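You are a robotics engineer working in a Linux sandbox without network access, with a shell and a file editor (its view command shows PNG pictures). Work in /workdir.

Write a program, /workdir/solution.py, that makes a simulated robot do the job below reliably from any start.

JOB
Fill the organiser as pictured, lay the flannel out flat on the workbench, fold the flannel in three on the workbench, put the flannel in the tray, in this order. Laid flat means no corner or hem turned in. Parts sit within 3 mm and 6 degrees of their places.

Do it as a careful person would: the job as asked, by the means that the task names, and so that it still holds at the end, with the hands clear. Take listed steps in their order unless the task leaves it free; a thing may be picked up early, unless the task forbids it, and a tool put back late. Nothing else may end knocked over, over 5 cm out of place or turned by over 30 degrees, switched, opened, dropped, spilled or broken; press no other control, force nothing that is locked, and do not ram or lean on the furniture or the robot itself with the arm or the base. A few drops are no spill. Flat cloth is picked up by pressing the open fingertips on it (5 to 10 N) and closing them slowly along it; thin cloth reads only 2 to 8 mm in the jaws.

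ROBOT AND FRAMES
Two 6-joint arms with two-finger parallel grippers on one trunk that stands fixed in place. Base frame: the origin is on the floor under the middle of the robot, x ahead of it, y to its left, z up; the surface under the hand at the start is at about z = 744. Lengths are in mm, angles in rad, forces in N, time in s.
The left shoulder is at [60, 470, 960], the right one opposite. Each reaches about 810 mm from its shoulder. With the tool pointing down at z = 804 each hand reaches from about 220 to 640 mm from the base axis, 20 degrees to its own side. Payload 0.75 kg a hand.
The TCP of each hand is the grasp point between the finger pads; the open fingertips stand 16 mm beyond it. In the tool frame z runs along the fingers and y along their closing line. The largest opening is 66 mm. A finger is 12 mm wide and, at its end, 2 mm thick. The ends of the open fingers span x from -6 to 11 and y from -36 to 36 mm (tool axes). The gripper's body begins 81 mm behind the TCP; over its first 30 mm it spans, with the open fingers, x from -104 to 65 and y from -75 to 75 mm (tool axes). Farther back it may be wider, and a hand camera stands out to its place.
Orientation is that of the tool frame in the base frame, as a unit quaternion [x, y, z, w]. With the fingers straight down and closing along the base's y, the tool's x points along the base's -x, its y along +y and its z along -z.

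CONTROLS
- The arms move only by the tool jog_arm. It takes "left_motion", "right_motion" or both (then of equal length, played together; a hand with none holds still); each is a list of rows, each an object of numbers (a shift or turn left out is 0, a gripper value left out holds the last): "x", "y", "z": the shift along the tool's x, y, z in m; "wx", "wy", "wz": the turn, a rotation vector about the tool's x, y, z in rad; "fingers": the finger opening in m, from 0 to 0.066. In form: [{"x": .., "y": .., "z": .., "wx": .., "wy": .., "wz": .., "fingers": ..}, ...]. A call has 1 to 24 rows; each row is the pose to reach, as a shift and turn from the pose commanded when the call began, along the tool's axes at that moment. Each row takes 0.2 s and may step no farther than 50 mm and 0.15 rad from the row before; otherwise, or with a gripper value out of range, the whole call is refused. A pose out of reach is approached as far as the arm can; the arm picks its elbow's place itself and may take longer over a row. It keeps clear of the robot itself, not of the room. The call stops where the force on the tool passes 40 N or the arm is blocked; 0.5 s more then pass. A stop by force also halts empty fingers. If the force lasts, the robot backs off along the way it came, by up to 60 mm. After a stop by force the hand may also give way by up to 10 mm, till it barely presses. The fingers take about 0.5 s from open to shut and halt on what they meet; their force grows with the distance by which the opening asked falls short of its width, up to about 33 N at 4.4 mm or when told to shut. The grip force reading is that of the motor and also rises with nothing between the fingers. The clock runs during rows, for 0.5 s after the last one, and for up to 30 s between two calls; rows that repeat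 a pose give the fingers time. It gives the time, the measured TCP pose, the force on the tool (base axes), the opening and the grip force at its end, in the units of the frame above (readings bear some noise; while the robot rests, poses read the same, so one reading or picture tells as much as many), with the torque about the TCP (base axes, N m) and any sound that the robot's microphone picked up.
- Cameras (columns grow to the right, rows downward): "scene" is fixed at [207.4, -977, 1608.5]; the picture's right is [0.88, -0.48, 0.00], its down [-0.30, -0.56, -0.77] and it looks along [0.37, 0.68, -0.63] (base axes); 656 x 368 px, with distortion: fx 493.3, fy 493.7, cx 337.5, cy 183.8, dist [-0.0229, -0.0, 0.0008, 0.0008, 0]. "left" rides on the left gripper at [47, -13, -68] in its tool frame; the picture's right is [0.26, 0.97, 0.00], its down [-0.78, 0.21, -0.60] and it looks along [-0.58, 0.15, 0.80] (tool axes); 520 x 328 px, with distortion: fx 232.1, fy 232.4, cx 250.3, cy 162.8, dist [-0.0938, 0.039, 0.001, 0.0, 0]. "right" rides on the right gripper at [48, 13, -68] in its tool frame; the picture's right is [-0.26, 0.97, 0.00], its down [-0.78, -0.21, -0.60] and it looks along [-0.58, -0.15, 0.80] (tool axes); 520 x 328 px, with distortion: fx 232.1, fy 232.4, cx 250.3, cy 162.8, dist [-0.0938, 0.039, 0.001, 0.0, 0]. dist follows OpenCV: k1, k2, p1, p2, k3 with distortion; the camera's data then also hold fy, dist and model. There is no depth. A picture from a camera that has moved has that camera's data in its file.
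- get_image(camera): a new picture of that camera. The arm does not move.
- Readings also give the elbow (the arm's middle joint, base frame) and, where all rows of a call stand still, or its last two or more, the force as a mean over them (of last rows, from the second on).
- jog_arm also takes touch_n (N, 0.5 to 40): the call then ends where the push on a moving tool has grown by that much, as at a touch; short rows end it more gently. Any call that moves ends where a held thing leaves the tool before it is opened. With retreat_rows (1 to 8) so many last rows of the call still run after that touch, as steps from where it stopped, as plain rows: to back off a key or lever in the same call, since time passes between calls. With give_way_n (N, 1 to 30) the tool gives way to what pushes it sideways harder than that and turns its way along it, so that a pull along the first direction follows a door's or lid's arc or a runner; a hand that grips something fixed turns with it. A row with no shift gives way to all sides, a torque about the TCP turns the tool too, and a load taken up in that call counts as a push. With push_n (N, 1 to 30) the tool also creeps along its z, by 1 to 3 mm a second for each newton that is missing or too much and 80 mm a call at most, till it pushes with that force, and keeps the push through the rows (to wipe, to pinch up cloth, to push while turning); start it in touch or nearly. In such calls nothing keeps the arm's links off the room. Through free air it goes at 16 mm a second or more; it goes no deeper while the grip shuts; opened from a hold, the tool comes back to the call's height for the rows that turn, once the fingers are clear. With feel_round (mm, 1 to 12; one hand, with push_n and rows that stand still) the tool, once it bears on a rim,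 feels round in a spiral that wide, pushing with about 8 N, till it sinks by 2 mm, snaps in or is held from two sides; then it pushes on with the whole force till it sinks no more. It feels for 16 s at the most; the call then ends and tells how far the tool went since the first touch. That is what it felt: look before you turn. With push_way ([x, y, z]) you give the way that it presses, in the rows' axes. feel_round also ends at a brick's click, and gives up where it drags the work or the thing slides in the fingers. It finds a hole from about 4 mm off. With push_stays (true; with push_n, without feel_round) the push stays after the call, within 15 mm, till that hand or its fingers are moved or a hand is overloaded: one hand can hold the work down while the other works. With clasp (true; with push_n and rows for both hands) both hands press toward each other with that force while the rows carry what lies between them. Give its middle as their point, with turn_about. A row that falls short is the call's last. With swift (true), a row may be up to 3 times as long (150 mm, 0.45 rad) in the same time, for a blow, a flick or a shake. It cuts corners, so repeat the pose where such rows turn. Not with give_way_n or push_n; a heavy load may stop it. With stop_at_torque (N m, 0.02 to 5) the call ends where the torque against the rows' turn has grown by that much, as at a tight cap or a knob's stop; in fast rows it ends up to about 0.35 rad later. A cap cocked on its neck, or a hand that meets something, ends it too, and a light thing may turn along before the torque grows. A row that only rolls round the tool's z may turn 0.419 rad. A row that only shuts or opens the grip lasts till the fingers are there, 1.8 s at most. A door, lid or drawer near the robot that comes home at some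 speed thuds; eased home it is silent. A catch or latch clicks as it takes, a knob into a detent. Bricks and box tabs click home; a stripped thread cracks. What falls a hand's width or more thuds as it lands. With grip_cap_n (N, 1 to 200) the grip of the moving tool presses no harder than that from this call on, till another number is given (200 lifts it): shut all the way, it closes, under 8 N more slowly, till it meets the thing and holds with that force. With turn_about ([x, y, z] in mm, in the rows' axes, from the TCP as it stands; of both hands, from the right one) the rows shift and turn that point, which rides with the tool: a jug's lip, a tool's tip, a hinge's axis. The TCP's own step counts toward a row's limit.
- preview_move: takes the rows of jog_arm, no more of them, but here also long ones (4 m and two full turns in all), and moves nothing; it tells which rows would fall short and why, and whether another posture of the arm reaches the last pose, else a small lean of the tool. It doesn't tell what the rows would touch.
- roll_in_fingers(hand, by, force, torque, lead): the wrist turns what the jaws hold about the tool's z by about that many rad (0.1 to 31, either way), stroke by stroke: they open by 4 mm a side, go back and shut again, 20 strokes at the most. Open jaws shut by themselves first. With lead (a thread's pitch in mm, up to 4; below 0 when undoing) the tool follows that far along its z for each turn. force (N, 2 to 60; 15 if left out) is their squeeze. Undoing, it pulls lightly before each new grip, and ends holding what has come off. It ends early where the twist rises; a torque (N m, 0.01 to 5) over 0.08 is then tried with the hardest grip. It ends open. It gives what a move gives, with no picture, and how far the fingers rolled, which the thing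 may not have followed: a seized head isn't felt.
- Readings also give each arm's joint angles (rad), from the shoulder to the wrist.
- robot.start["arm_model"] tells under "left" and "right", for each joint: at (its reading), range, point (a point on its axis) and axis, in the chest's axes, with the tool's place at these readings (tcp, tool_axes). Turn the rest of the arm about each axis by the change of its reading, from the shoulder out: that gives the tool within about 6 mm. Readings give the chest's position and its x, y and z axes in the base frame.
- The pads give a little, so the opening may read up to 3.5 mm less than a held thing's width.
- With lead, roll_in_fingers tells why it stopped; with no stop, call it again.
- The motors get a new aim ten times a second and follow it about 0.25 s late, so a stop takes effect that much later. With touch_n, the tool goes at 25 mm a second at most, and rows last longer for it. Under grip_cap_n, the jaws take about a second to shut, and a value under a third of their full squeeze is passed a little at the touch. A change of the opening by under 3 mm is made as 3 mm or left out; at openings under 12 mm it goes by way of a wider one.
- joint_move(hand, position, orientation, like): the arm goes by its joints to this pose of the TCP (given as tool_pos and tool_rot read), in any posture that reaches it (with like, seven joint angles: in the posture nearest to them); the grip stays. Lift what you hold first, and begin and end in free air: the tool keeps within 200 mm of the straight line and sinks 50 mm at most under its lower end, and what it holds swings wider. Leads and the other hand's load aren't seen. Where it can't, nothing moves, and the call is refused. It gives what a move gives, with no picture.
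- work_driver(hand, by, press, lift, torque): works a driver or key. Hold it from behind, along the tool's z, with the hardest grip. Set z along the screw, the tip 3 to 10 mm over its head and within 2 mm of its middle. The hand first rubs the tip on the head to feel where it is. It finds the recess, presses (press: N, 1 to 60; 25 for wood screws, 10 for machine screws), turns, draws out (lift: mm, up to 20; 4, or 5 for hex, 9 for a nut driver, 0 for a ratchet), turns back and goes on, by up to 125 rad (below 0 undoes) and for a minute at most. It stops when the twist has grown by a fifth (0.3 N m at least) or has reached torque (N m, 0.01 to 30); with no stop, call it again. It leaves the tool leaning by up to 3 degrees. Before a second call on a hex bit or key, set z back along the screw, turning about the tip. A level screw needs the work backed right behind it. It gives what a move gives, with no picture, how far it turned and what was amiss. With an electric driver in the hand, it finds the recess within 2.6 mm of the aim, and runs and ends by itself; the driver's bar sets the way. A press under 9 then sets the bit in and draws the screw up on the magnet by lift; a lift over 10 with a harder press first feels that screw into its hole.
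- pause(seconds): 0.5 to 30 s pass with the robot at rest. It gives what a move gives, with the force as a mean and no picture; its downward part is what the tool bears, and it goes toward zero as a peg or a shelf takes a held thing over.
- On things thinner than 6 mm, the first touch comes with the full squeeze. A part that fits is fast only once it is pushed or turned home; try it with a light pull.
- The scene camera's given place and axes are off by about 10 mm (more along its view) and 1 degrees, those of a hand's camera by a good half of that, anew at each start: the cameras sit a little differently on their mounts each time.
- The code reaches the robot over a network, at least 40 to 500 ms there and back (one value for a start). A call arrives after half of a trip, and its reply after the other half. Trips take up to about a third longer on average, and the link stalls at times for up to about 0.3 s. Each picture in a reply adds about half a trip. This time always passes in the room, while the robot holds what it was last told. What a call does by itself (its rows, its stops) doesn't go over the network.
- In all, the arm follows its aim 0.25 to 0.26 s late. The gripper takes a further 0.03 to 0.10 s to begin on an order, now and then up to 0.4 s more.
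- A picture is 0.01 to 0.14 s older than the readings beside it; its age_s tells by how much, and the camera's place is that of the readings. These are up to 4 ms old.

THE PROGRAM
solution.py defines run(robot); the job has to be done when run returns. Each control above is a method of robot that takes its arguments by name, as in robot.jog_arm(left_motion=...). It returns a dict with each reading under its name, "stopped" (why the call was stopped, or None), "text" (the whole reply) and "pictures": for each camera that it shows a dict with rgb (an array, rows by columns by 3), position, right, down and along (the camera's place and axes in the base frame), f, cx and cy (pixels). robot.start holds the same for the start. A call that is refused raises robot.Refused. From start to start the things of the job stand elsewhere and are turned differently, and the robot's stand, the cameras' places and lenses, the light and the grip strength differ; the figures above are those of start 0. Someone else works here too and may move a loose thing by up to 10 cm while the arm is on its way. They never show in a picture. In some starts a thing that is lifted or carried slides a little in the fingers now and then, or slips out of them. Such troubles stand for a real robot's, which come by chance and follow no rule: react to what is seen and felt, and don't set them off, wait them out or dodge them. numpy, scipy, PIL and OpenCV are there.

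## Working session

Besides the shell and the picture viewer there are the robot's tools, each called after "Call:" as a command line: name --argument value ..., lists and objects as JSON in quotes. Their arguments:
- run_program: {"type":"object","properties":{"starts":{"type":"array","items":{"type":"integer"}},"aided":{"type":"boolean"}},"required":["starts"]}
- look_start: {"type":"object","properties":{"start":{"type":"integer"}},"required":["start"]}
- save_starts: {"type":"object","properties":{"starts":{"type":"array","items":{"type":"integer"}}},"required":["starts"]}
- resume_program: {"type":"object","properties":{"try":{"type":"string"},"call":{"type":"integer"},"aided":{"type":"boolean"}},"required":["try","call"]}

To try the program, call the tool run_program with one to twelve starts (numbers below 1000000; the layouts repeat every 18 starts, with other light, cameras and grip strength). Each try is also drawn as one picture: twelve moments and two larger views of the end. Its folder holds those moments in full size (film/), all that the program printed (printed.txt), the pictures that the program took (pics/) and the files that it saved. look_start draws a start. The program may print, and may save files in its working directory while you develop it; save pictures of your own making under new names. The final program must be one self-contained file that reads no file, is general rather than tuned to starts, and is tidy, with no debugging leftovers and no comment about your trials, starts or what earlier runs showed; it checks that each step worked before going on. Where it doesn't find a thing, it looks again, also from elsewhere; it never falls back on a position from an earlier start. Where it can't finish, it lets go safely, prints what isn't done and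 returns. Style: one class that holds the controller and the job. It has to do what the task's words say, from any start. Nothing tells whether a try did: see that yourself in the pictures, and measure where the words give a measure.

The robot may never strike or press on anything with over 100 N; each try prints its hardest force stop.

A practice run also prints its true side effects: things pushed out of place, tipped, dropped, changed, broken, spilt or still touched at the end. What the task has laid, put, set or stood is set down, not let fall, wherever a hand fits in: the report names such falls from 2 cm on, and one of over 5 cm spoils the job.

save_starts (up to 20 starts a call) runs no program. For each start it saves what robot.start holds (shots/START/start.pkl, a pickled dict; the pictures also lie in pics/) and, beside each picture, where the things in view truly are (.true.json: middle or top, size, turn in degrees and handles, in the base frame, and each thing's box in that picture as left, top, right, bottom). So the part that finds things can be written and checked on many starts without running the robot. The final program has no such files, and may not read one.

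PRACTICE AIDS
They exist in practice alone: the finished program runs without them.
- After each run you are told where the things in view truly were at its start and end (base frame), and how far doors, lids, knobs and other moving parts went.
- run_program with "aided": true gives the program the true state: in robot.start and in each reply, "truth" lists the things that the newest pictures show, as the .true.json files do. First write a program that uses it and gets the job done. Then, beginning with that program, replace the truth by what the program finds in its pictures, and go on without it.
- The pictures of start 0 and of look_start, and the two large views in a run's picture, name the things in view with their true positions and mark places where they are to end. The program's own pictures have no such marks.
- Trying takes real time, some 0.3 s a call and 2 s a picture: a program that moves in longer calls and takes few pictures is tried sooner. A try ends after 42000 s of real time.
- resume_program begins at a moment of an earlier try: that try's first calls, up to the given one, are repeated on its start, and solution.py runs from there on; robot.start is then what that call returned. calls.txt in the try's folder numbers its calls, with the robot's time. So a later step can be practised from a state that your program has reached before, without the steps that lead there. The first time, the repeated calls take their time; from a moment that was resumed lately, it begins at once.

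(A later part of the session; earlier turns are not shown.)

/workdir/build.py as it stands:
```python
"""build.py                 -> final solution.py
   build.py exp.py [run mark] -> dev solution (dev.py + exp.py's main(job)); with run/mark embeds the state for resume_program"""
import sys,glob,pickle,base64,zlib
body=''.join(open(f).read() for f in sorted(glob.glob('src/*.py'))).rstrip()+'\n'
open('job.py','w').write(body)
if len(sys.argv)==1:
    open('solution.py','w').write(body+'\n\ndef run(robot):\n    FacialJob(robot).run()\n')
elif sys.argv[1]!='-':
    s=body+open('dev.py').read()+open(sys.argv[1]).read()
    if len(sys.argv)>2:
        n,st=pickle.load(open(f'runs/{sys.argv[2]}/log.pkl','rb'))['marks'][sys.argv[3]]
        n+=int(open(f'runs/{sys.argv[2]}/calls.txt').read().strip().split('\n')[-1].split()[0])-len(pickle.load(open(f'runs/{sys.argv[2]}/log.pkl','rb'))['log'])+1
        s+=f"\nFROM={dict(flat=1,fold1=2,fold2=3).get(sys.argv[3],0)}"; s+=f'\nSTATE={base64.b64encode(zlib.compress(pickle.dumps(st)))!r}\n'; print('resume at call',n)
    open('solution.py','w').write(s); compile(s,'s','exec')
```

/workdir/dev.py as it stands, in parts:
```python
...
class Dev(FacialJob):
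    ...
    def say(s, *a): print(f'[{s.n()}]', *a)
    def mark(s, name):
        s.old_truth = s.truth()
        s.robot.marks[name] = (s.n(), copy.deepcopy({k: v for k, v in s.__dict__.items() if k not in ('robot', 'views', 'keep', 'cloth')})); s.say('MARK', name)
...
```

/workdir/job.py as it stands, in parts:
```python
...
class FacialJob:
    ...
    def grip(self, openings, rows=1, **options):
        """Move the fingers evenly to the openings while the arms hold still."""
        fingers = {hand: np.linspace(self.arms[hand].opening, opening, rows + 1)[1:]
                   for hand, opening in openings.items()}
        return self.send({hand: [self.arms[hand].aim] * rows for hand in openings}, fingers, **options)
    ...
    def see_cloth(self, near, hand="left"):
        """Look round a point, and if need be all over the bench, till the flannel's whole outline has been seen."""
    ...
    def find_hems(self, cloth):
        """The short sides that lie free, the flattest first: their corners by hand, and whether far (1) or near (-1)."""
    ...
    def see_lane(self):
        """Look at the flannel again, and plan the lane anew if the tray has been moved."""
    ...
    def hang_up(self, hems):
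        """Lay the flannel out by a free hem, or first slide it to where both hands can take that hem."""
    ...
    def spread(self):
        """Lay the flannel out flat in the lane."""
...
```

```bash
cd /workdir && cat src/70* src/80*
```

```text
    # ------------------------------------------------------------------ seeing the flannel

    LENGTH, WIDTH, THICKNESS = 390.0, 245.0, 3.0
    FOLDED_ONCE, FOLDED = 268.0, 136.0
    CELL = 2.0

    def on_bench(self, x, y, yaw=0.0):
        return self.frame((x, y, self.bench), self.turn("Z", yaw))

    def map_cloth(self, views, height=THICKNESS):
        """The flannel from above, with the pose and size of a rectangle round it; None if too little of it shows."""
        points = self.grid(self.frame((480, 0, self.bench + height)), (400, 660), self.CELL)
        painted = self.paint(views, "flannel", points)
        mask = cv2.morphologyEx((painted > 0).astype(np.uint8), cv2.MORPH_CLOSE, np.ones((3, 3), np.uint8))
        contour = max(cv2.findContours(mask, cv2.RETR_EXTERNAL, cv2.CHAIN_APPROX_NONE)[0], key=cv2.contourArea, default=None)
        if contour is None or cv2.contourArea(contour) < 1000:
            return None
        mask = cv2.drawContours(np.zeros_like(mask), [contour], 0, 1, -1)
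        outline = points[contour[:, 0, 1], contour[:, 0, 0]]
        centre, size, angle = cv2.minAreaRect(outline[:, :2].astype(np.float32))
        boxes = [(self.wrap(angle + 90 * quarter, 180), np.roll(size, quarter)) for quarter in (0, 1)]
        yaw, size = min(boxes, key=lambda box: abs(box[1][1] - self.WIDTH - 12) + 0.35 * abs(box[0]))
        return SimpleNamespace(
            views=views, points=points[mask > 0], outline=outline, pose=self.on_bench(*centre, yaw), size=size,
            depths=cv2.distanceTransform(mask, cv2.DIST_L2, 5)[mask > 0] * self.CELL,
            unseen=points[(cv2.dilate(mask, np.ones((9, 9), np.uint8)) > 0) & (painted == 0)],
            share=mask.sum() * self.CELL ** 2 / (self.LENGTH * self.WIDTH))

    def roughness(self, cloth, points):
        """How much the shading changes at points of the flannel; it is small where one layer lies flat."""
        total, count = 0.0, 1e-3
        for view in cloth.views:
            shade = np.log(cv2.GaussianBlur(view.grey, (0, 0), 1.0) + 10)
            pixels = self.project(view, points[:, None] + [(3, 0, 0), (-3, 0, 0), (0, 3, 0), (0, -3, 0)])
            clear = self.sample(cv2.erode(view.clear, np.ones((7, 7))), pixels).min(1)
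            total, count = total + clear * np.ptp(self.sample(shade, pixels), axis=1), count + clear
        return 100 * total / count

    def cloth_corners(self, cloth):
        """The outline's sharp corners in turn, each with its place, the two ways its edges go and its roughness."""
        outline, corners = cloth.outline, []
        arms = [self.unit(np.roll(outline, shift, 0) - outline) for shift in (14, -14)]
        sharpness = np.where(np.cross(*arms)[:, 2] < 0, (arms[0] * arms[1]).sum(1), -1)
        while sharpness.max() > -0.5:
            at = sharpness.argmax()
            sharpness[(at + np.arange(-14, 15)) % len(outline)] = -1
            edges = [outline[(at + way * np.arange(4, 20)) % len(outline)] for way in (-1, 1)]
            ways = [self.unit(edge[8:].mean(0) - edge[:8].mean(0)) for edge in edges]
            shares = np.linalg.lstsq(np.c_[ways[0], -ways[1]], edges[1].mean(0) - edges[0].mean(0), rcond=None)[0]
            place = outline[at] + (edges[0].mean(0) + shares[0] * ways[0] - outline[at]).clip(-5, 5)
            close = (norm(cloth.points - place, axis=1) < 70) & (cloth.depths > 9)
            rough = np.percentile(np.r_[self.roughness(cloth, cloth.points[close]), 99], 85)
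            corners.append(SimpleNamespace(at=at, place=place, ways=ways, rough=rough))
        return sorted(corners, key=lambda corner: corner.at)

    def see_cloth(self, near, hand="left"):
        """Look round a point, and if need be all over the bench, till the flannel's whole outline has been seen."""
        elsewhere = [self.on_bench(x, y)[:3, 3] for y in (100, -100, -300, 300) for x in (350, 600)]
        views, cloth = [], None
        for count in range(10):
            spot = near if count < 2 else cloth.unseen[len(cloth.unseen) // 2] if cloth else elsewhere.pop(0)
            views += filter(None, [self.visit(hand, spot, 380, self.SIDE[hand] * (-90, -10, 50)[count % 3], 20)])
            cloth = self.map_cloth(views) if count and views else None
            if cloth and len(cloth.unseen) < 12 * count:
                break
        self.park(hand)
        if cloth is None:
            raise self.Trouble("the flannel was not found")
        self.cloth = cloth
        self.note_cloth()
        return cloth

    def drift(self, view, point):
        """How far a close picture shows the flannel round a point to be from where it was mapped; None if it is gone."""
        points, play = self.grid(self.frame(point), 62, 1), 18
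        before, now = (cv2.morphologyEx(self.paint(views, "flannel", points), cv2.MORPH_CLOSE, np.ones((21, 21)))
                       for views in (self.cloth.views, [view]))
        now = now[play:-play, play:-play]
        scores = cv2.matchTemplate(np.sign(before - 1e-3), now, cv2.TM_CCORR)
        shifts = -self.grid(self.frame(), play, 1).reshape(-1, 3)
        scores = scores.ravel() / (np.abs(now).sum() + 1) - norm(shifts, axis=1) / 400
        self.say('drift', shifts[scores.argmax()], round(scores.max(), 2))
        return shifts[scores.argmax()] if scores.max() > 0.75 else None

    def end_corners(self, cloth, end):
        """Where the edges of a flat or folded flannel meet at its far (1) or near (-1) end, by hand."""
        pose, size, corners = cloth.pose, cloth.size, {}
        for hand, side in self.SIDE.items():
            x, y, _ = (self.apply(inv(pose), cloth.outline) * [end, side, 1]).T
            on_end = (x > 0) & (np.abs(size[1] / 2 - y - 50) < 20)
            on_side = (y > 0) & (np.abs(size[0] / 2 - x - 40) < 20)
            reach = [np.median(np.r_[values, whole / 2]) + 1 for values, whole in zip((x[on_end], y[on_side]), size)]
            corners[hand] = self.apply(pose, (end * reach[0], side * reach[1], 0))
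        return corners

    def dent(self, cloth):
        """How far the flannel falls short, at the most, of the straight edges between its four corners."""
        far, near = (self.end_corners(cloth, end) for end in (1, -1))
        corners = np.array([far["left"], far["right"], near["right"], near["left"]])
        edges = np.linspace(corners, np.roll(corners, 1, 0), 20).reshape(-1, 3)
        return max(norm((cloth.points - point)[:, :2], axis=1).min() for point in edges)

    def is_oblong(self, cloth, length, within, dent):
        """Whether the flannel shows as a rectangle of its full width and this length."""
        far, near = (self.end_corners(cloth, end) for end in (1, -1))
        misfits = [norm(far[hand] - near[hand]) - length for hand in self.HANDS]
        misfits += [norm(hem["left"] - hem["right"]) - self.WIDTH for hem in (far, near)]
        self.say('oblong', np.round(misfits), round(self.dent(cloth)))
        return np.abs(misfits).max() < within and self.dent(cloth) < dent

    def find_hems(self, cloth):
        """The short sides that lie free, the flattest first: their corners by hand, and whether far (1) or near (-1)."""
        corners, hems = self.cloth_corners(cloth), []
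        for right, left in zip(corners, corners[1:] + corners[:1]):
            pose = self.hem_pose({"left": left.place, "right": right.place})
            x, y, _ = self.apply(inv(pose), cloth.points).T
            band = (np.abs(y) < 100) & (np.abs(x + 28) < 18)
            if (abs(norm(left.place - right.place) - self.WIDTH + 10) < 25 and x[np.abs(y) < 100].max(initial=0) < 20
                    and band.sum() * self.CELL ** 2 > 0.85 * 200 * 36):
                rough = np.percentile(self.roughness(cloth, cloth.points[(x > -60) & (cloth.depths > 9)]), 92)
                end = 1 if pose[0, 0] > 0 else -1
                hems.append((rough, dict(zip(self.HANDS[::end], (left.place, right.place))), end))
        self.say('hems', [round(float(h[0] * h[2]), 1) for h in hems])
        return [(hem, end) for rough, hem, end in sorted(hems, key=lambda item: item[0]) if rough < 6]

    def hem_pose(self, hem):
        """The pose of the middle of a hem, with y toward its left corner."""
        return self.on_bench(*(hem["left"] + hem["right"])[:2] / 2, self.wrap(self.bearing(hem["left"] - hem["right"]) - 90))

    def margins(self, points, overhang=0):
        """How far points on the bench lie from its front edge and from what stands on it."""
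        flat = points.reshape(-1, 3) * [1, 1, 0] + [0, 0, self.bench]
        margins = [self.apply(inv(self.front), flat)[:, 0] + overhang]
        for name in self.places:
            margins.append(self.outside(*(np.abs(self.apply(inv(self.landmark(name)), flat))[:, :2] - self.LANDMARKS[name][:2]).T))
        return np.min(margins, axis=0).reshape(points.shape[:-1])

    def find_front(self, views):
        """Find the front edge of the bench, from more pictures if these do not show it."""
        for y in (200, 0, None):
            edge = self.find_border([view for view in views if view.camera[0, 3] > 320], "bench", self.on_bench(230, 50), 600)
            if edge is not None:
                self.front = edge @ self.frame((4, 0, 0))
                return
            if y is not None:
                views = views + self.circle(self.on_bench(300, y)[:3, 3], 400, (-150, -90), 10)
                self.park("left")
        raise self.Trouble("the edge of the workbench was not found")

    def tray_is_gone(self, views):
        """Whether the pictures show bare bench where the tray was."""
        return np.mean(self.paint(views, "bench", self.grid(self.landmark("tray"), (140, 95), 5)) > 0) > 0.03

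    def see_lane(self):
        """Look at the flannel again, and plan the lane anew if the tray has been moved."""
        cloth = self.see_cloth(self.lane[:3, 3])
        if self.tray_is_gone(cloth.views):
            self.say('TRAY MOVED')
            self.find_again("right", "tray")
            self.park("right")
            self.plan_lane()
        return cloth

    def plan_lane(self):
        """Choose where the flannel is to lie flat: with room all round, and its far corners near to both arms."""
        best, step = -np.inf, 4
        for yaw in range(-20, 21, 2):
            pose = self.on_bench(450, 50, yaw)
            points = self.grid(pose, 400, step)
            shape = np.ones([round(size / step) + 1 for size in (self.LENGTH, self.WIDTH)], np.uint8)
            room = cv2.erode(self.margins(points).astype(np.float32), shape, borderValue=-999)
            reach = np.max([norm(points + pose[:3, :3] @ (self.LENGTH / 2, side * self.SPAN / 2, 0)
                                 - self.arms[hand].shoulder[:3, 3], axis=-1) for hand, side in self.SIDE.items()], axis=0)
            beside = self.margins(points + pose[:3, :3] @ (-100, -self.WIDTH / 2, 0))
            scores = 8 * np.minimum(room, 14) + 2 * np.minimum(room, 28) + 1.5 * np.minimum(beside, 42) - reach
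            if scores.max() > best:
                best, self.lane = scores.max(), self.frame(points.reshape(-1, 3)[scores.argmax()], pose[:3, :3])

    # ------------------------------------------------------------------ handling the flannel

    # With a corner pinched in each hand: the distance between the fingertips, and how far they are from the hem.
    SPAN, BITE = 192.0, 22.0
    SHORTEST_REACH, EASY_REACH = 208.0, 650.0
    # How much length the flannel's sag takes up when it is dragged by a raised hem.
    SLACK = 29.0

    def tip_pose(self, point, yaw, pitch=0.0):
        """The tool pose that has the fingertips at a point."""
        return self.frame(point, self.downward(yaw, pitch)) @ self.frame(-self.TIP)

    def touch_pose(self, hand, point, yaw, ignore=(), divide=None):
        """A free tool pose with both fingertips on the cloth round a point, pitched as little as will do; or None.

        The hand keeps to its own side of the x axis of `divide`, if that is given.
        """
        point, body = np.r_[point[:2], self.bench + self.THICKNESS], self.hand_points(50)
        options = itertools.product(range(-39, 40, 3), range(-18, 19, 6)) if self.stretch(hand, point) < 730 else []
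        for pitch, astray in sorted(options, key=lambda option: abs(option[0]) + 3 * abs(option[1])):
            pose = self.tip_pose(point, yaw + astray, pitch)
            if (self.reaches(hand, pose) and self.at_ease(hand, self.raised(pose, 40))
                    and self.clears_deck(hand, self.frame((-12, 0, -25)) @ pose)
                    and (divide is None or min(self.apply(inv(divide) @ pose, body)[:, 1] * self.SIDE[hand]) > 15)
                    and self.clearance(pose, 50, ["bench", *ignore]) > 2):
                return pose
        return None

    def stretch(self, hand, point):
        return norm((point - self.arms[hand].shoulder[:3, 3])[:2])

    def leaning(self, hand, point, rotation):
        """The tool pose with the fingertips at a point, leant as far as the arm's reach or the deck's edge needs."""
        def leant(axis, angle):
            return self.frame(point, Rotation.from_rotvec(axis * angle).as_matrix() @ rotation) @ self.frame(-self.TIP)

        outward, leans = self.unit(np.cross(point - self.arms[hand].shoulder[:3, 3], [0, 0, 1])), np.arange(0, 1.2, 0.035)
        for lean in leans:
            pose = leant(outward, lean)
            if self.at_ease(hand, pose) and self.joints(hand, pose)[1] < self.arms[hand].limits[1, 1]:
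                break
        poses = [pose] + [leant(np.array([0, 1, 0]), angle) for angle in leans[:18]]
        return next((pose for pose in poses if self.clears_deck(hand, self.frame((-8, 0, -8)) @ pose)), poses[-1])

    def press(self, poses, opening, force):
        """Take a last look at the cloth and press the open fingertips on it. Tells whether it was still there."""
        self.travel({hand: [self.raised(pose, height) for height in (150, 80)] for hand, pose in poses.items()},
                    180, dict.fromkeys(poses, opening), grip_cap_n=200)
        for hand, pose in poses.items():
            shift = self.drift(self.look(hand), self.apply(pose, self.TIP))
            if shift is None:
                return False
            self.arms[hand].drift = self.frame(shift)
        poses = {hand: self.arms[hand].drift @ pose for hand, pose in poses.items()}
        self.travel({hand: [self.raised(pose, 20)] for hand, pose in poses.items()}, 80, free=False)
        for _ in range(2):
            self.travel({hand: [self.pressing(hand, pose, force)] for hand, pose in poses.items()}, 40, free=False)
            self.say('pressed', *[round((self.tool(hand) - pose)[2, 3], 1) for hand, pose in poses.items()])
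            for hand, pose in poses.items():
                rise = np.clip((self.tool(hand) - pose)[2, 3], -6, 8)
                poses[hand], self.arms[hand].drift = self.raised(pose, rise), self.raised(self.arms[hand].drift, rise)
        return True

    def pinch(self, poses, opening, force, least):
        """Press the open fingertips on the cloth and close them slowly. `poses` gives the tool poses for an opening.

        Tells whether the fingers of every hand have stopped short of the least opening.
        """
        hands = poses(opening)
        if not self.press(hands, opening, force):
            return False
        for _ in range(4):
            openings = np.r_[np.arange(min(self.arms[hand].opening for hand in hands) - 4, 3, -4), 0, 0]
            paths = {hand: [self.pressing(hand, self.arms[hand].drift @ poses(width)[hand], force) for width in openings]
                     for hand in hands}
            if not self.follow(paths, dict.fromkeys(hands, openings), free=False):
                break
        self.st('pinched' if len(hands) > 1 else 'scooped')
        return self.holding_cloth(hands, least)

    def pinch_corners(self, poses, end):
        """Pinch up both corners of a hem. The hands draw in meanwhile, so as not to pull it from under each other."""
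        def drawn_in(opening):
            return {hand: pose @ self.frame((0, end * self.SIDE[hand] * (opening - 50) / 4, 0)) for hand, pose in poses.items()}

        return self.pinch(drawn_in, 50, 7, 0.8)

    def holding_cloth(self, hands, least=0.8):
        return all(self.arms[hand].opening > least for hand in hands)

    def lead_cloth(self, stops, speed=70, turning_back=1):
        """Move the hands that hold cloth through a list of poses by hand. Tells whether all have kept hold of it.

        If one loses it within the first few stops they go back; later on the other one lays it down by going on.
        """
        start = {hand: self.raised(self.tool(hand), 8) for hand in stops[0]}
        for count, poses in enumerate(stops):
            for _ in range(3):
                if not self.travel({hand: [pose] for hand, pose in poses.items()}, speed, free=False):
                    break
            self.st('led')
            if count < turning_back and not self.holding_cloth(poses):
                self.travel({hand: [stop[hand] for stop in stops[:count][::-1] + [start]] for hand in poses}, speed, free=False)
                return False
        return self.holding_cloth(start)

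    def slide(self, point, change):
        """Press open fingers on a point of the flannel and slide it along the bench by a change of pose."""
        turn, shift, plans = np.clip(self.bearing(change[:, 0]), -60, 60), self.apply(change, point) - point, []
        for hand, yaw in itertools.product(self.HANDS, range(-90, 91, 15)):
            poses = [self.touch_pose(hand, point + shift * share, yaw + turn * share, ["tray", "board"])
                     for share in np.linspace(0, 1, 5)]
            if all(pose is not None for pose in poses):
                room = min(self.clearance(pose, ignore=["bench"]) for pose in poses)
                plans.append((min(room, 15) - 100 * max(pose[2, 2] for pose in poses) - abs(yaw) / 30, hand, poses))
        if not plans:
            raise self.Trouble("the flannel is out of reach")
        _, hand, poses = max(plans, key=lambda plan: plan[0])
        self.say('slide', hand, point, self.apply(change, point) - point, round(turn))
        if self.press({hand: poses[0]}, self.WIDE, 5):
            goal = self.apply(self.tool(hand), self.TIP) + shift
            poses = [self.pressing(hand, self.arms[hand].drift @ pose, 5) for pose in poses]
            self.move(hand, *poses, speed=50, free=False)
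            lag = (goal - self.apply(self.tool(hand), self.TIP)).clip(-10, 10) * [1, 1, 0]
            self.say('lag', lag[:2])
            self.move(hand, self.frame(lag) @ poses[-1], speed=50, free=False)
            self.move(hand, self.raised(self.tool(hand), 60), speed=80, free=False)
        self.park(hand)

    def pull_to(self, pose, length, goal):
        """Slide the flat or folded flannel from a pose to a goal by its leading part, so that it does not buckle."""
        way = self.apply(inv(pose), goal[:3, 3])
        inner = np.array([length / 2 - 65, self.WIDTH / 2 - 65, 1])
        self.slide(self.apply(pose, way / np.abs(way / inner).max(initial=1e-6)), goal @ inv(pose))

    def corner_poses(self, hem, end):
        """Tool poses for pinching up the corners of a far (1) or near (-1) hem across; None if there is no room."""
        frame, poses = self.hem_pose(hem), {}
        for hand, side in self.SIDE.items():
            point = hem[hand] - 11 * (end * frame[:3, 0] + side * frame[:3, 1])
            overhang = 11 - self.apply(inv(self.front), point)[0]
            pose = self.touch_pose(hand, point + max(overhang, 0) * self.front[:3, 0],
                                   self.bearing(frame[:, 0]) - side * (90 - 45 * end), divide=frame)
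            if pose is None or overhang > 10:
                return None
            poses[hand] = pose
        return poses if abs(self.bearing(frame[:, 0])) < 35 else None

    def least_shift(self, points, works):
        """The least shift that keeps points on free bench and passes a test, if possible with some play all round."""
        step, cells = 6, sorted(itertools.product(range(-22, 23), repeat=2), key=norm)

        @functools.cache
        def passes(x, y):
            return bool(works(np.array([x, y, 0.0]) * step))

        for play, margin, overhang in [(1, 2, 0), (1, -2, 28), (0, -8, 32)]:
            for x, y in cells:
                if (self.margins(points[::4] + [x * step, y * step, 0], overhang).min() > margin and passes(x, y)
                        and all(passes(x + way, y) and passes(x, y + way) for way in (-play, play))):
                    return self.frame((x * step, y * step, 0))
        raise self.Trouble("there is no room to take hold of the flannel")

    def into_reach(self, change, hem, end, points):
        """The change of the flannel's pose, close to a given one, after which both corners of a hem can be pinched."""
        def works(shift):
            return self.corner_poses({hand: self.apply(change, corner) + shift for hand, corner in hem.items()}, end)

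        return self.least_shift(self.apply(change, points), works) @ change

    def along_hem(self, frame, ahead, height, yaw=45.0, pitch=-8.0, span=SPAN):
        """Poses for both hands that hold a hem's corners ahead of a frame on the bench."""
        return {hand: self.leaning(hand, self.apply(self.arms[hand].drift @ frame, (ahead, side * span / 2, height)),
                                   self.downward(self.bearing(frame[:, 0]) - side * yaw, pitch))
                for hand, side in self.SIDE.items()}

    def release(self, *hands, opening=54):
        """Open the fingers just above the bench and take the hands away."""
        self.grip(dict.fromkeys(hands, opening), 6)
        self.travel({hand: [self.raised(self.tool(hand), 50) @ self.frame((0, 0, -30))] for hand in hands}, 80)
        self.grip(dict.fromkeys(hands, self.WIDE))
        self.park(*hands)

    def lay_out(self, hem, end):
        """Hang the flannel up by its pinched far (1) or near (-1) hem and trail it out along the lane."""
        for short in range(0, 120, 4):
            far = self.lane @ self.frame((self.LENGTH / 2 - self.BITE - short, 0, 0))
            if all(self.reaches(hand, pose) and self.clearance(pose, 40) > 3 for hand, pose in self.along_hem(far, 0, 15).items()):
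                break
        stops = [self.along_hem(self.hem_pose(hem), -end * ahead, height, 90 - 45 * end) for ahead, height in [(25, 50), (70, 220)]]
        if end < 0:
            stops.append(self.along_hem(self.hem_pose(hem), 90, 330, 90, -24))
        stops += [self.along_hem(far, max(ahead, self.SHORTEST_REACH + 20 - far[0, 3]), height)
                  for ahead, height in [(-390, 420), (-350, 340), (-160, 165), (0, 15)]]
        self.lead_cloth(stops, 110)

    def hang_up(self, hems):
        """Lay the flannel out by a free hem, or first slide it to where both hands can take that hem."""
        for hem, end in hems[:1 + (self.cloth.share > 0.9)]:
            poses = self.corner_poses(hem, end)
            if poses:
                if self.pinch_corners(poses, end):
                    self.lay_out(hem, end)
                self.release(*self.HANDS)
                return
        hem, end = hems[0]
        pose = self.hem_pose(hem)
        depths = np.abs(self.apply(inv(pose), self.cloth.outline)[:, 0])
        ahead = np.clip(depths.max() - self.LENGTH / 2 - 10, 20, 100) if end > 0 else 20 - self.LENGTH / 2
        change = self.into_reach(self.lane @ self.frame((ahead, 0, 0)) @ inv(pose), hem, end, self.cloth.outline[depths < 120])
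        self.slide(self.apply(pose, (-end * depths.max() / 2, -20, 0)), change)

    def spread(self):
        """Lay the flannel out flat in the lane."""
        for _ in range(7):
            cloth = self.cloth
            pose = self.hem_pose(self.end_corners(cloth, 1)) @ self.frame((-self.LENGTH / 2 - 3, 0, 0))
            astray = norm(self.untwist(inv(self.lane) @ pose) * [1, 1, 0, 0, 0, 200]) > 10
            margin = self.margins(cloth.outline).min()
            self.say('margin', round(margin), astray)
            if self.is_oblong(cloth, self.LENGTH + 3, 14, 11) and (margin > -3 or not astray):
                return
            if cloth.share > 0.75 and margin < 3 and astray:
                self.pull_to(pose, self.LENGTH, self.lane)
            else:
                hems = self.find_hems(cloth)
                if not hems:
                    raise self.Trouble("no hem")
                self.hang_up(hems)
            self.see_lane()
            self.mark(f'spread{_}')
        raise self.Trouble("the flannel would not lie flat")

    def fold_over(self, hem, end, distance, height):
        """Take the pinched far (1) or near (-1) hem over in an arc and lay it down so far along the flannel.

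        By the near hem, the flannel is first drawn in, so that its far corners come within easy reach.
        """
        frame = self.hem_pose(hem)

        def stop(ahead, above, share, span=self.SPAN):
            return self.along_hem(frame, -end * ahead, above, 90 + 90 * end * (share - 0.5),
                                  -8 - 16 * np.sqrt(4 * share * (1 - share)), span)

        def swept(hand, step):
            poses = [stop(distance - 28 + 7 * step, height + rise, 1, self.SPAN + wider)[hand]
                     for wider in (8 * step, 4 * step, 0) for rise in (0, 6, 12)]
            return next((pose for pose in poses if self.clearance(pose, 54, ["bench"]) > 4), poses[-1])

        stops = [stop(35, 35, 0), stop(0.33 * distance, 80, 0.3)]
        if end < 0:
            beyond = max(itertools.starmap(self.stretch, self.end_corners(self.cloth, 1).items())) - self.EASY_REACH
            back = min(1.5 * beyond - 50, frame[0, 3] - self.SHORTEST_REACH, 48 + self.apply(inv(self.front), frame[:3, 3])[0])
            back = np.clip(back, 0, 60)
            stops = [stop(self.BITE, 40, 0), stop(-back, 110, 0)]
            frame = frame @ self.frame((-back - self.BITE - self.SLACK, 0, 0))
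        stops += [stop(0.5 * distance, 95, 0.5), stop(0.7 * distance, 75, 0.8), stop(distance - 28, height, 1)]
        if self.lead_cloth(stops, turning_back=2 if end < 0 else 4):
            self.follow({hand: [swept(hand, step) for step in range(1, 9)] for hand in self.HANDS},
                        dict.fromkeys(self.HANDS, np.minimum(np.arange(1, 9) * 12, 36)), free=False)

    def fold(self, end):
        """Fold in the near (-1) third, or the far (1) one over it. Tells whether the outline is then as it should be."""
        before, after = (self.LENGTH, self.FOLDED_ONCE) if end < 0 else (self.FOLDED_ONCE, self.FOLDED)
        for _ in range(4):
            pose = self.cloth.pose
            hem, other = (self.end_corners(self.cloth, way) for way in (end, -end))
            length = norm((self.hem_pose(hem) - self.hem_pose(other))[:3, 3])
            poses = self.corner_poses(hem, end)
            if poses is None:
                turn = self.place_of(inv(pose) @ self.lane)[2]
                change = pose @ self.frame(rotation=self.turn("Z", turn - np.clip(turn, -4, 4))) @ inv(pose)
                self.pull_to(pose, length, self.into_reach(change, hem, end, self.cloth.outline) @ pose)
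            else:
                if self.pinch_corners(poses, end):
                    self.fold_over(hem, end, length if end > 0 else length - 141, 21 if end > 0 else 14)
                self.release(*self.HANDS)
            if not self.is_oblong(self.see_lane(), before, 22, 16):
                break
        self.mark('fold1' if end < 0 else 'fold2')
        return self.is_oblong(self.cloth, after, 22, 16)
```

```bash
cd /workdir && cat src/85* src/90* dev.py o3.py
```

```text
    # ------------------------------------------------------------------ the flannel into the tray

    # How far from its end the inner fingertip pins the folded flannel.
    SCOOP = 46.0

    def scooping(self, end, flip, opening):
        """The tool pose that has one fingertip on the folded flannel and the other on the bench beyond its end."""
        roll = np.degrees(np.arcsin(3 * self.THICKNESS / max(opening, 28)))
        pinned = self.dangling(end, flip, -self.SCOOP, 3 * self.THICKNESS, roll)
        return pinned @ self.frame((0, -flip * max(opening, 8) / 2, 0))

    def dangling(self, frame, flip, ahead, height, roll=0.0):
        """The tool pose that holds an end of the folded flannel square across a frame's x axis."""
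        return frame @ self.frame((ahead, 0, height), self.downward(90 * flip, 0, roll * flip)) @ self.frame(-self.TIP)

    def dangle_along(self, hand, frame, flip, stops):
        """Such poses for a list of stops, each rolled as the reach needs; None if one is out of reach."""
        poses = []
        for ahead, height, roll in stops:
            options = (self.dangling(frame, flip, ahead, height, roll + more) for more in sorted(range(-48, 49, 4), key=abs))
            poses.append(next((pose for pose in options if self.reaches(hand, pose) and self.at_ease(hand, pose)), None))
        return None if any(pose is None for pose in poses) else poses

    def into_tray(self, hand, flip, heading):
        """Poses that trail the hanging flannel out along the tray, the way that is nearest to a heading; or None."""
        x, y, yaw = self.places["tray"]
        frame = self.on_bench(x, y, heading + self.wrap(yaw - heading, 180))
        return self.dangle_along(hand, frame, flip, [(-175, 255, 0), (-30, 168, 0), (99, 16, 15)])

    def plan_stowing(self, shift):
        """The hand, end and way into the tray that need the least turn and lean, were the flannel shifted; or None."""
        far, near = (self.end_corners(self.cloth, way) for way in (1, -1))
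        gape, ignore = (self.SCOOP + 7, ["bench", "tray"]) if self.at_tray(self.cloth) else (self.SCOOP + 12, ["bench"])
        plans = []
        for hand, (corner, side), flip, heading in itertools.product(self.HANDS, self.SIDE.items(), (1, -1), (0, 180)):
            end = self.on_bench(*((far[corner] + near[corner]) / 2 + shift)[:2], self.bearing(side * self.cloth.pose[:, 1]))
            grip = self.scooping(end, flip, gape)
            if self.reaches(hand, grip) and self.clearance(grip, gape, ignore) > 0:
                lift = self.dangle_along(hand, end, flip, [(-36, 60, 15), (-40, 160, 0), (-50, 255, 0)])
                lay = self.into_tray(hand, flip, heading)
                if lift and lay:
                    turn = self.joints(hand, lay[0])[5] - self.joints(hand, lift[-1])[5]
                    bunched = max(self.FOLDED - 10 - norm(far[corner] - near[corner]), 0)
                    plans.append((abs(turn) / 10 + sum(pose[2, 2] for pose in lift + lay) + bunched / 10,
                                  hand, end, flip, gape, heading, lift))
        return min(plans, key=lambda plan: plan[0])[1:] if plans else None

    def at_tray(self, cloth):
        return norm((self.landmark("tray") - cloth.pose)[:2, 3]) < 100

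    def in_tray(self, cloth):
        """Whether the flannel's outline lies within the tray's rim."""
        excess = np.abs(self.apply(inv(self.landmark("tray")), cloth.outline))[:, :2] - self.LANDMARKS["tray"][:2]
        self.say('in tray', excess.max(0))
        return excess.max() < 0

    def carry_over(self, hand, end, flip, gape, heading, lift):
        """Push up an end of the folded flannel against the fingertip that pins it, hang it up and lay it along the tray."""
        self.say('stow', hand, self.place_of(end), flip, heading)
        lay = self.into_tray(hand, flip, heading)
        if (self.pinch(lambda opening: {hand: self.scooping(end, flip, opening)}, gape, 8, 5.5)
                and self.lead_cloth([{hand: pose} for pose in lift + lay[:1]])):
            view = self.look(hand)
            if self.tray_is_gone([view]):
                self.relocate([view], "tray")
            self.lead_cloth([{hand: pose} for pose in self.into_tray(hand, flip, heading) or lay], turning_back=0)
        self.release(hand, opening=40)

    def bring_to_tray(self):
        """Carry the folded flannel to the tray, or first slide it to where a hand can take one of its ends."""
        plan, pose = self.plan_stowing(np.zeros(3)), self.cloth.pose
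        if plan:
            self.carry_over(*plan)
        else:
            self.pull_to(pose, self.FOLDED, self.least_shift(self.cloth.outline, self.plan_stowing) @ pose)

    def stow(self):
        """Put the folded flannel in the tray, again if it lands untidily. Tells whether it lies there, still folded."""
        for _ in range(6):
            self.find_again("right", "tray")
            self.bring_to_tray()
            cloth = self.see_cloth((self.landmark("tray") + self.cloth.pose)[:3, 3] / 2, "right")
            self.relocate(cloth.views, "tray")
            if self.at_tray(cloth):
                cloth = self.cloth = self.map_cloth(cloth.views, self.LANDMARKS["tray"][3])
            neat = self.is_oblong(cloth, self.FOLDED, 27, 24)
            if neat and self.in_tray(cloth) or not (neat or self.at_tray(cloth)):
                return neat
        return False

    # ------------------------------------------------------------------ the job

    STEPS = ("fill the organiser", "lay the flannel out flat", "fold it in three", "put it in the tray")

    def fill(self):
        """Seat the parts in the leaflet's order. One that gives trouble is tried again after the others."""
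        postponed = []
        for name in self.HOLES:
            try:
                self.place(name)
            except self.Trouble as e:
                self.say('POSTPONED', e)
                postponed.append(name)
        for name in postponed:
            if not self.face_front(name):
                self.place(name)
        self.park("left")
        self.grip({"left": self.WIDE})

    def put_away_flannel(self):
        """Spread, fold and stow the flannel; it is spread anew if a later step leaves it untidy."""
        for _ in range(3):
            self.done = 1
            self.spread()
            self.done = 2
            self.mark('flat')
            if self.fold(-1) and self.fold(1):
                self.done = 3
                if self.stow():
                    return
        raise self.Trouble("the flannel would not stay neatly folded")

    def let_go_safely(self):
        """Set down whatever the hands hold and take them clear."""
        if self.held:
            self.put_back(self.held)
            self.let_go(self.held)
        shut = [hand for hand, arm in self.arms.items() if arm.opening < 15]
        if shut:
            drops = {hand: max(self.clearance(self.tool(hand)) - 18, 0) for hand in shut}
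            self.travel({hand: [self.raised(self.tool(hand), -min(drops.values()))] for hand in shut}, 70, free=False)
            self.release(*shut)
        self.park(*self.HANDS)

    def run(self):
        try:
            views = self.survey()
            self.mark('surveyed')
            self.fill()
            self.done = 1
            self.mark('filled')
            self.find_front(views + self.see_cloth(self.apply(self.landmark("board"), (40, -290, 0))).views)
            self.plan_lane()
            self.say('lane', self.place_of(self.lane), 'front', self.place_of(self.front))
            self.mark('lane')
            self.put_away_flannel()
            print("The job is done.")
        except (self.Trouble, self.robot.Refused) as trouble:
            print(f"Not done: {'; '.join(self.STEPS[self.done:])} ({trouble}).")
            self.let_go_safely()

import pickle, copy, time, traceback, base64, zlib
import re
np.set_printoptions(precision=1, suppress=True, linewidth=200)
class Rec:
    """Logs every call with a snapshot of the controller."""
    def __init__(s, robot):
        s.r = robot; s.start = robot.start; s.Refused = robot.Refused; s.log = [dict(robot.start)]; s.job = None; s.marks = {}
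    def __getattr__(s, name):
        def call(**kw):
            r = getattr(s.r, name)(**kw); d = dict(r); d['call'] = (name, kw); d['cpu'] = time.process_time(); s.log.append(d)
            if r.get('stopped'): print(f'   [call {len(s.log)-1}] STOPPED', r['stopped'])
            if name == 'jog_arm' and 'out of reach' in r['text']: print(f'   [call {len(s.log)-1}] REACH', re.search(r'\(row[^;]*;[^)]*', r['text'])[0])
            return r
        return call
class Dev(FacialJob):
    def n(s): return len(s.robot.log) - 1
    def say(s, *a): print(f'[{s.n()}]', *a)
    def mark(s, name):
        s.old_truth = s.truth()
        s.robot.marks[name] = (s.n(), copy.deepcopy({k: v for k, v in s.__dict__.items() if k not in ('robot', 'views', 'keep', 'cloth')})); s.say('MARK', name)
    def truth(s):
        D = dict(s.__dict__.get('old_truth', {}))
        for r in s.robot.log:
            for t in r.get('truth', []): D[t['name']] = t
        return D
    def true_spin(s, name):
        T = s.truth(); return T and s.wrap(T['facial organiser']['yaw'] - T[TN[name]]['yaw'])
    def st(s, t=''):
        if VERBOSE: st(s, t)
        else: t != 'led' and s.say(t, *[a.opening for a in s.arms.values() if a.opening < 60])
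    def note_cloth(s):
        c = s.cloth; p, size = c.pose, c.size; f = s.truth().get('flannel'); s.keep.append((s.n(), c.outline, [v.n for v in c.views]))
        s.say('cloth', len(c.views), round(c.share, 2), s.place_of(p), size.round(), *([(s.apply(inv(p) @ tomine(s), f['own_corners'])).round().astype(int).tolist(), f['lies_open'], round(f['top_z'] - s.bench)] if f and 'facial organiser' in s.truth() else []))
    def look(s, hand):
        v = FacialJob.look(s, hand); v.n = s.n(); return v
VERBOSE = False
STATE = None
def run(robot):
    import io, contextlib
    rec = Rec(robot)
    if STATE:
        job = Dev.__new__(Dev); job.robot = rec; job.__dict__.update(pickle.loads(zlib.decompress(base64.b64decode(STATE)))); job.views = []
    else:
        job = Dev(rec)
    job.keep = []
    with open('out.txt', 'w') as f, contextlib.redirect_stdout(f):
        try: main(job)
        except Exception: print(traceback.format_exc())
    pickle.dump(dict(log=rec.log, marks=rec.marks, keep=job.keep), open('log.pkl', 'wb'))
def st(j, t='', pic=('scene',)):
    for c in pic: j.robot.get_image(camera=c)
    f = j.truth().get('flannel', {})
    j.say(t, *[f"{h[0]} {j.apply(j.tool(h), j.TIP) - [0, 0, j.bench]} o{a.opening}" for h, a in j.arms.items() if abs(j.tool(h)[1,3])<440 or j.tool(h)[2,3]<1000], str(f.get('own_corners')).replace('.0', ''), f.get('lies_open'), f.get('top_z'))
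def tp(j, h, x, y, z, yaw, pitch=None):
    p = np.array([x, y, j.bench + z]); return j.tip_pose(p, yaw, j.least_pitch(h, p, yaw) if pitch is None else pitch)
def corners(j, off=(3, 4)): return np.array(j.truth()['flannel']['own_corners'])[:, :2] + off
def near(j, h, p, yaw, z=3):
    for d in sorted(range(-60, 61, 3), key=abs):
        y = j.wrap(yaw + d + 45 * j.SIDE[h], 180) - 45 * j.SIDE[h]; t = j.least_pitch(h, np.r_[p, j.bench + z], y)
        if t is not None and t > -40: j.say('grasp', h, p, 'yaw', round(y), 'off', d, 'pitch', t); return tp(j, h, *p, z, y, t)
def leaned(j, h, p, R, least=0):
    p = np.array(p, float) + [0, 0, j.bench]; o = j.unit(np.r_[(p - j.arms[h].shoulder[:3, 3])[:2], 0])
    for a in range(least, 90, 2):
        M = j.frame(p, Rotation.from_rotvec(np.cross(o, [0, 0, 1]) * np.radians(a)).as_matrix() @ R) @ j.frame(-j.TIP)
        if j.joints(h, M)[2] > .7: break
    if not j.reaches(h, M): j.say('limit', h, p, a, j.joints(h, M))
    return M
TN = {'cleanser': 'cleanser bottle', 'toner': 'rose toner flask', 'serum': 'serum dropper bottle', 'clay pot': 'clay mask pot', 'cup': 'mask mixing cup', 'eye balm': 'eye balm pot'}
def tomine(j):
    o = j.truth()['facial organiser']; return j.landmark('organiser') @ inv(j.frame((*o['centre'][:2], o['foot_top_z'][1]), j.turn('Z', o['yaw'] + 90)))
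"""o3.py RUN: very short digest of the whole job"""
import sys,glob,re
for d in sorted(glob.glob(f'runs/{sys.argv[1]}*'),key=lambda d:int(d.split('start')[1])):
    o='== '+d[9:]+f' L{int(d.split("start")[1])%18}:'; L=open(d+'/out.txt').read().split('\n')
    for l in L:
        w=re.sub(r'[\[\],]',' ',l).split()
        if len(w)<2: continue
        k=w[1]
        if k=='inspected': o+=f' {w[2][:3]}'+(f'(t{w[-1]})' if w[-1]!='0' else '')
        elif k=='last': o+=f' L{w[3]}'*(float(w[3])<.45)
        elif k=='plan': o+=f' p{w[3]}/{min(float(w[4]),float(w[5]))}'*(min(float(w[4]),float(w[5]))<3)
        elif k=='held': o+=(f' H({w[3]} z{w[6]} r{w[8]})')*(float(w[3])<.5 or abs(float(w[8]))>5 or abs(float(w[6]))>5)
        elif k=='hole': o+=f' hole{w[2]}/{w[3]}'*(float(w[3])<.7)
        elif k=='at': o+='.'
        elif k=='seat': o+=f' S{w[-6]}'*(float(w[-6])<.55)
        elif k=='label': o+=f' lab{w[2]}({w[3]})/{w[-1]}'.replace('.0','')*(abs(float(w[2]))>3.2 or float(w[3])>8)
        elif k=='turn': o+=' TURN'
        elif k=='stand': o+=f' REPOS@{w[0]}'
        elif k=='cloth': o+=f' [{w[0]}: {w[7]}x{w[8]}'.replace('.','')+(f' {w[-2][-3:]} h{w[-1]}' if len(w)>12 else f' s{w[3]}')+']'
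        elif k=='drift': o+=f' D{w[2]},{w[3]}/{w[5]}'*(float(w[5])<.9 or max(abs(float(w[2])),abs(float(w[3])))>9)
        elif k in('pinched','scooped'): o+=' P'+'/'.join(w[2:])
        elif k=='led': o+=' LOST'*(min(map(float,w[2:] or [0]))<1.5)
        elif k=='slide': o+=' sl'+w[2][0]
        elif k=='lane': o+='\n  lane '+','.join(str(round(float(x))) for x in w[2:5])
        elif k=='oblong': ob=' '.join(w[2:]).replace('.','')
        elif k=='MARK': o+=f' {w[2]}({ob})' if w[2][0]=='f' and w[2]!='filled' else ''
        elif k=='in': o+=f' tray({ob}){w[3]},{w[4]}' if w[2]=='tray' else ''
        elif k=='hems': o+=f' hems{w[2:]}'*(min([abs(float(x)) for x in w[2:]],default=9)>4.5)
        elif k in('carry','pressed','margin','lag','stow') or k.startswith('{'): pass
        elif k=='FINAL': o+=' | '+' '.join(w[2:]).replace('/0/0','')
        elif k=='INTRAY': o+=' x'+','.join(w[2::2])
        elif 'File' in l or '~~' in l or l.startswith('    '): o+=(' <'+w[-1])*('File' in l)
        elif 'REACH' in l: o+=' R'+('body' if 'body' in l else 'str' if 'stretched' in l else 'j'+l.split('joint ')[-1][0])
        elif 'left the tool' in l: o+=' left'
        else: o+=' | '+re.sub(' +',' ',l.strip())[:90]
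    print(o)
```

```bash
cd /workdir && cat > e18.py <<'EOF'

class Dev(Dev):
    loss = None
    def lead_cloth(s, stops, speed=70, turning_back=1):
        s.count = 0; s.leading = True
        r = super().lead_cloth(stops, speed, turning_back); s.leading = False
        return r
    def travel(s, *a, **kw):
        r = super().travel(*a, **kw)
        if s.loss and s.__dict__.get('leading'):
            s.count += 1
            if s.count == s.loss[1]:
                hand, k = s.loss; s.loss = None
                s.grip({hand: 30}, 2); s.grip({hand: 0}, 2); s.say('LOSE', hand, k, s.arms[hand].opening)
        return r
def main(j):
    j.held=None
    j.see_cloth(j.lane[:3,3])
    for hand,k in CASES:
        j.loss=(hand,k); j.hang_up([h for h in j.find_hems(j.cloth) if h[1]>0]); j.see_lane(); j.mark(f'lost{k}'); j.spread(); j.say('RECOVERED')
CASES=[('left',5),('right',4),('left',2),('right',3)]
EOF
python3 build.py e18.py 043_start99 flat
```

```text
resume at call 280
```

Call:
resume_program --try "043_start99" --call 280 --aided true

```text
start 99: the program ran to its end; ended at 677 s after 88 calls; force stops 0; side effects: none; picture: runs/045_start99/film.png
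truly, at the start (base frame, mm): cleanser bottle middle [412.0, 254.0, 797.0], turned -89.0 degrees; rose toner flask middle [415.0, 424.0, 795.0], turned -153.0 degrees; serum dropper bottle middle [411.0, 329.0, 792.0], turned -89.0 degrees; clay mask pot middle [331.0, 328.0, 776.0], turned -89.0 degrees; mask mixing cup middle [339.0, 200.0, 773.0], turned 72.0 degrees; eye balm pot middle [337.0, 425.0, 774.0], turned 5.0 degrees; flannel middle [489.0, 34.0, 762.0], its own corners [[509.0, -58.0, 748.0], [503.0, 13.0, 748.0], [531.0, 217.0, 756.0], [633.0, -3.0, 749.0]], 41% lying open; workbench top [641.0, -12.0, 745.0], turned -89.0 degrees; facial kit board middle [446.0, 330.0, 749.0], turned -89.0 degrees; facial organiser middle [541.0, 331.0, 766.0], turned -89.0 degrees; tray middle [508.0, -341.0, 755.0], turned -82.0 degrees
truly, at the end (base frame, mm): cleanser bottle middle [571.0, 397.0, 807.0], turned -88.0 degrees; rose toner flask middle [572.0, 332.0, 805.0], turned 91.0 degrees; serum dropper bottle middle [573.0, 265.0, 802.0], turned -91.0 degrees; clay mask pot middle [511.0, 397.0, 786.0], turned -88.0 degrees; mask mixing cup middle [512.0, 331.0, 784.0], turned -50.0 degrees; eye balm pot middle [513.0, 264.0, 784.0], turned -89.0 degrees; flannel middle [425.0, 88.0, 753.0], its own corners [[498.0, 103.0, 748.0], [658.0, 111.0, 748.0], [316.0, 205.0, 751.0], [211.0, 48.0, 720.0]], 74% lying open; workbench top [641.0, -12.0, 745.0], turned -89.0 degrees; cloth tray top [508.0, -341.0, 749.0], turned -82.0 degrees; facial kit board middle [446.0, 330.0, 749.0], turned -89.0 degrees; tray middle [508.0, -341.0, 755.0], turned -82.0 degrees; facial organiser middle [542.0, 331.0, 766.0], turned -89.0 degrees
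```

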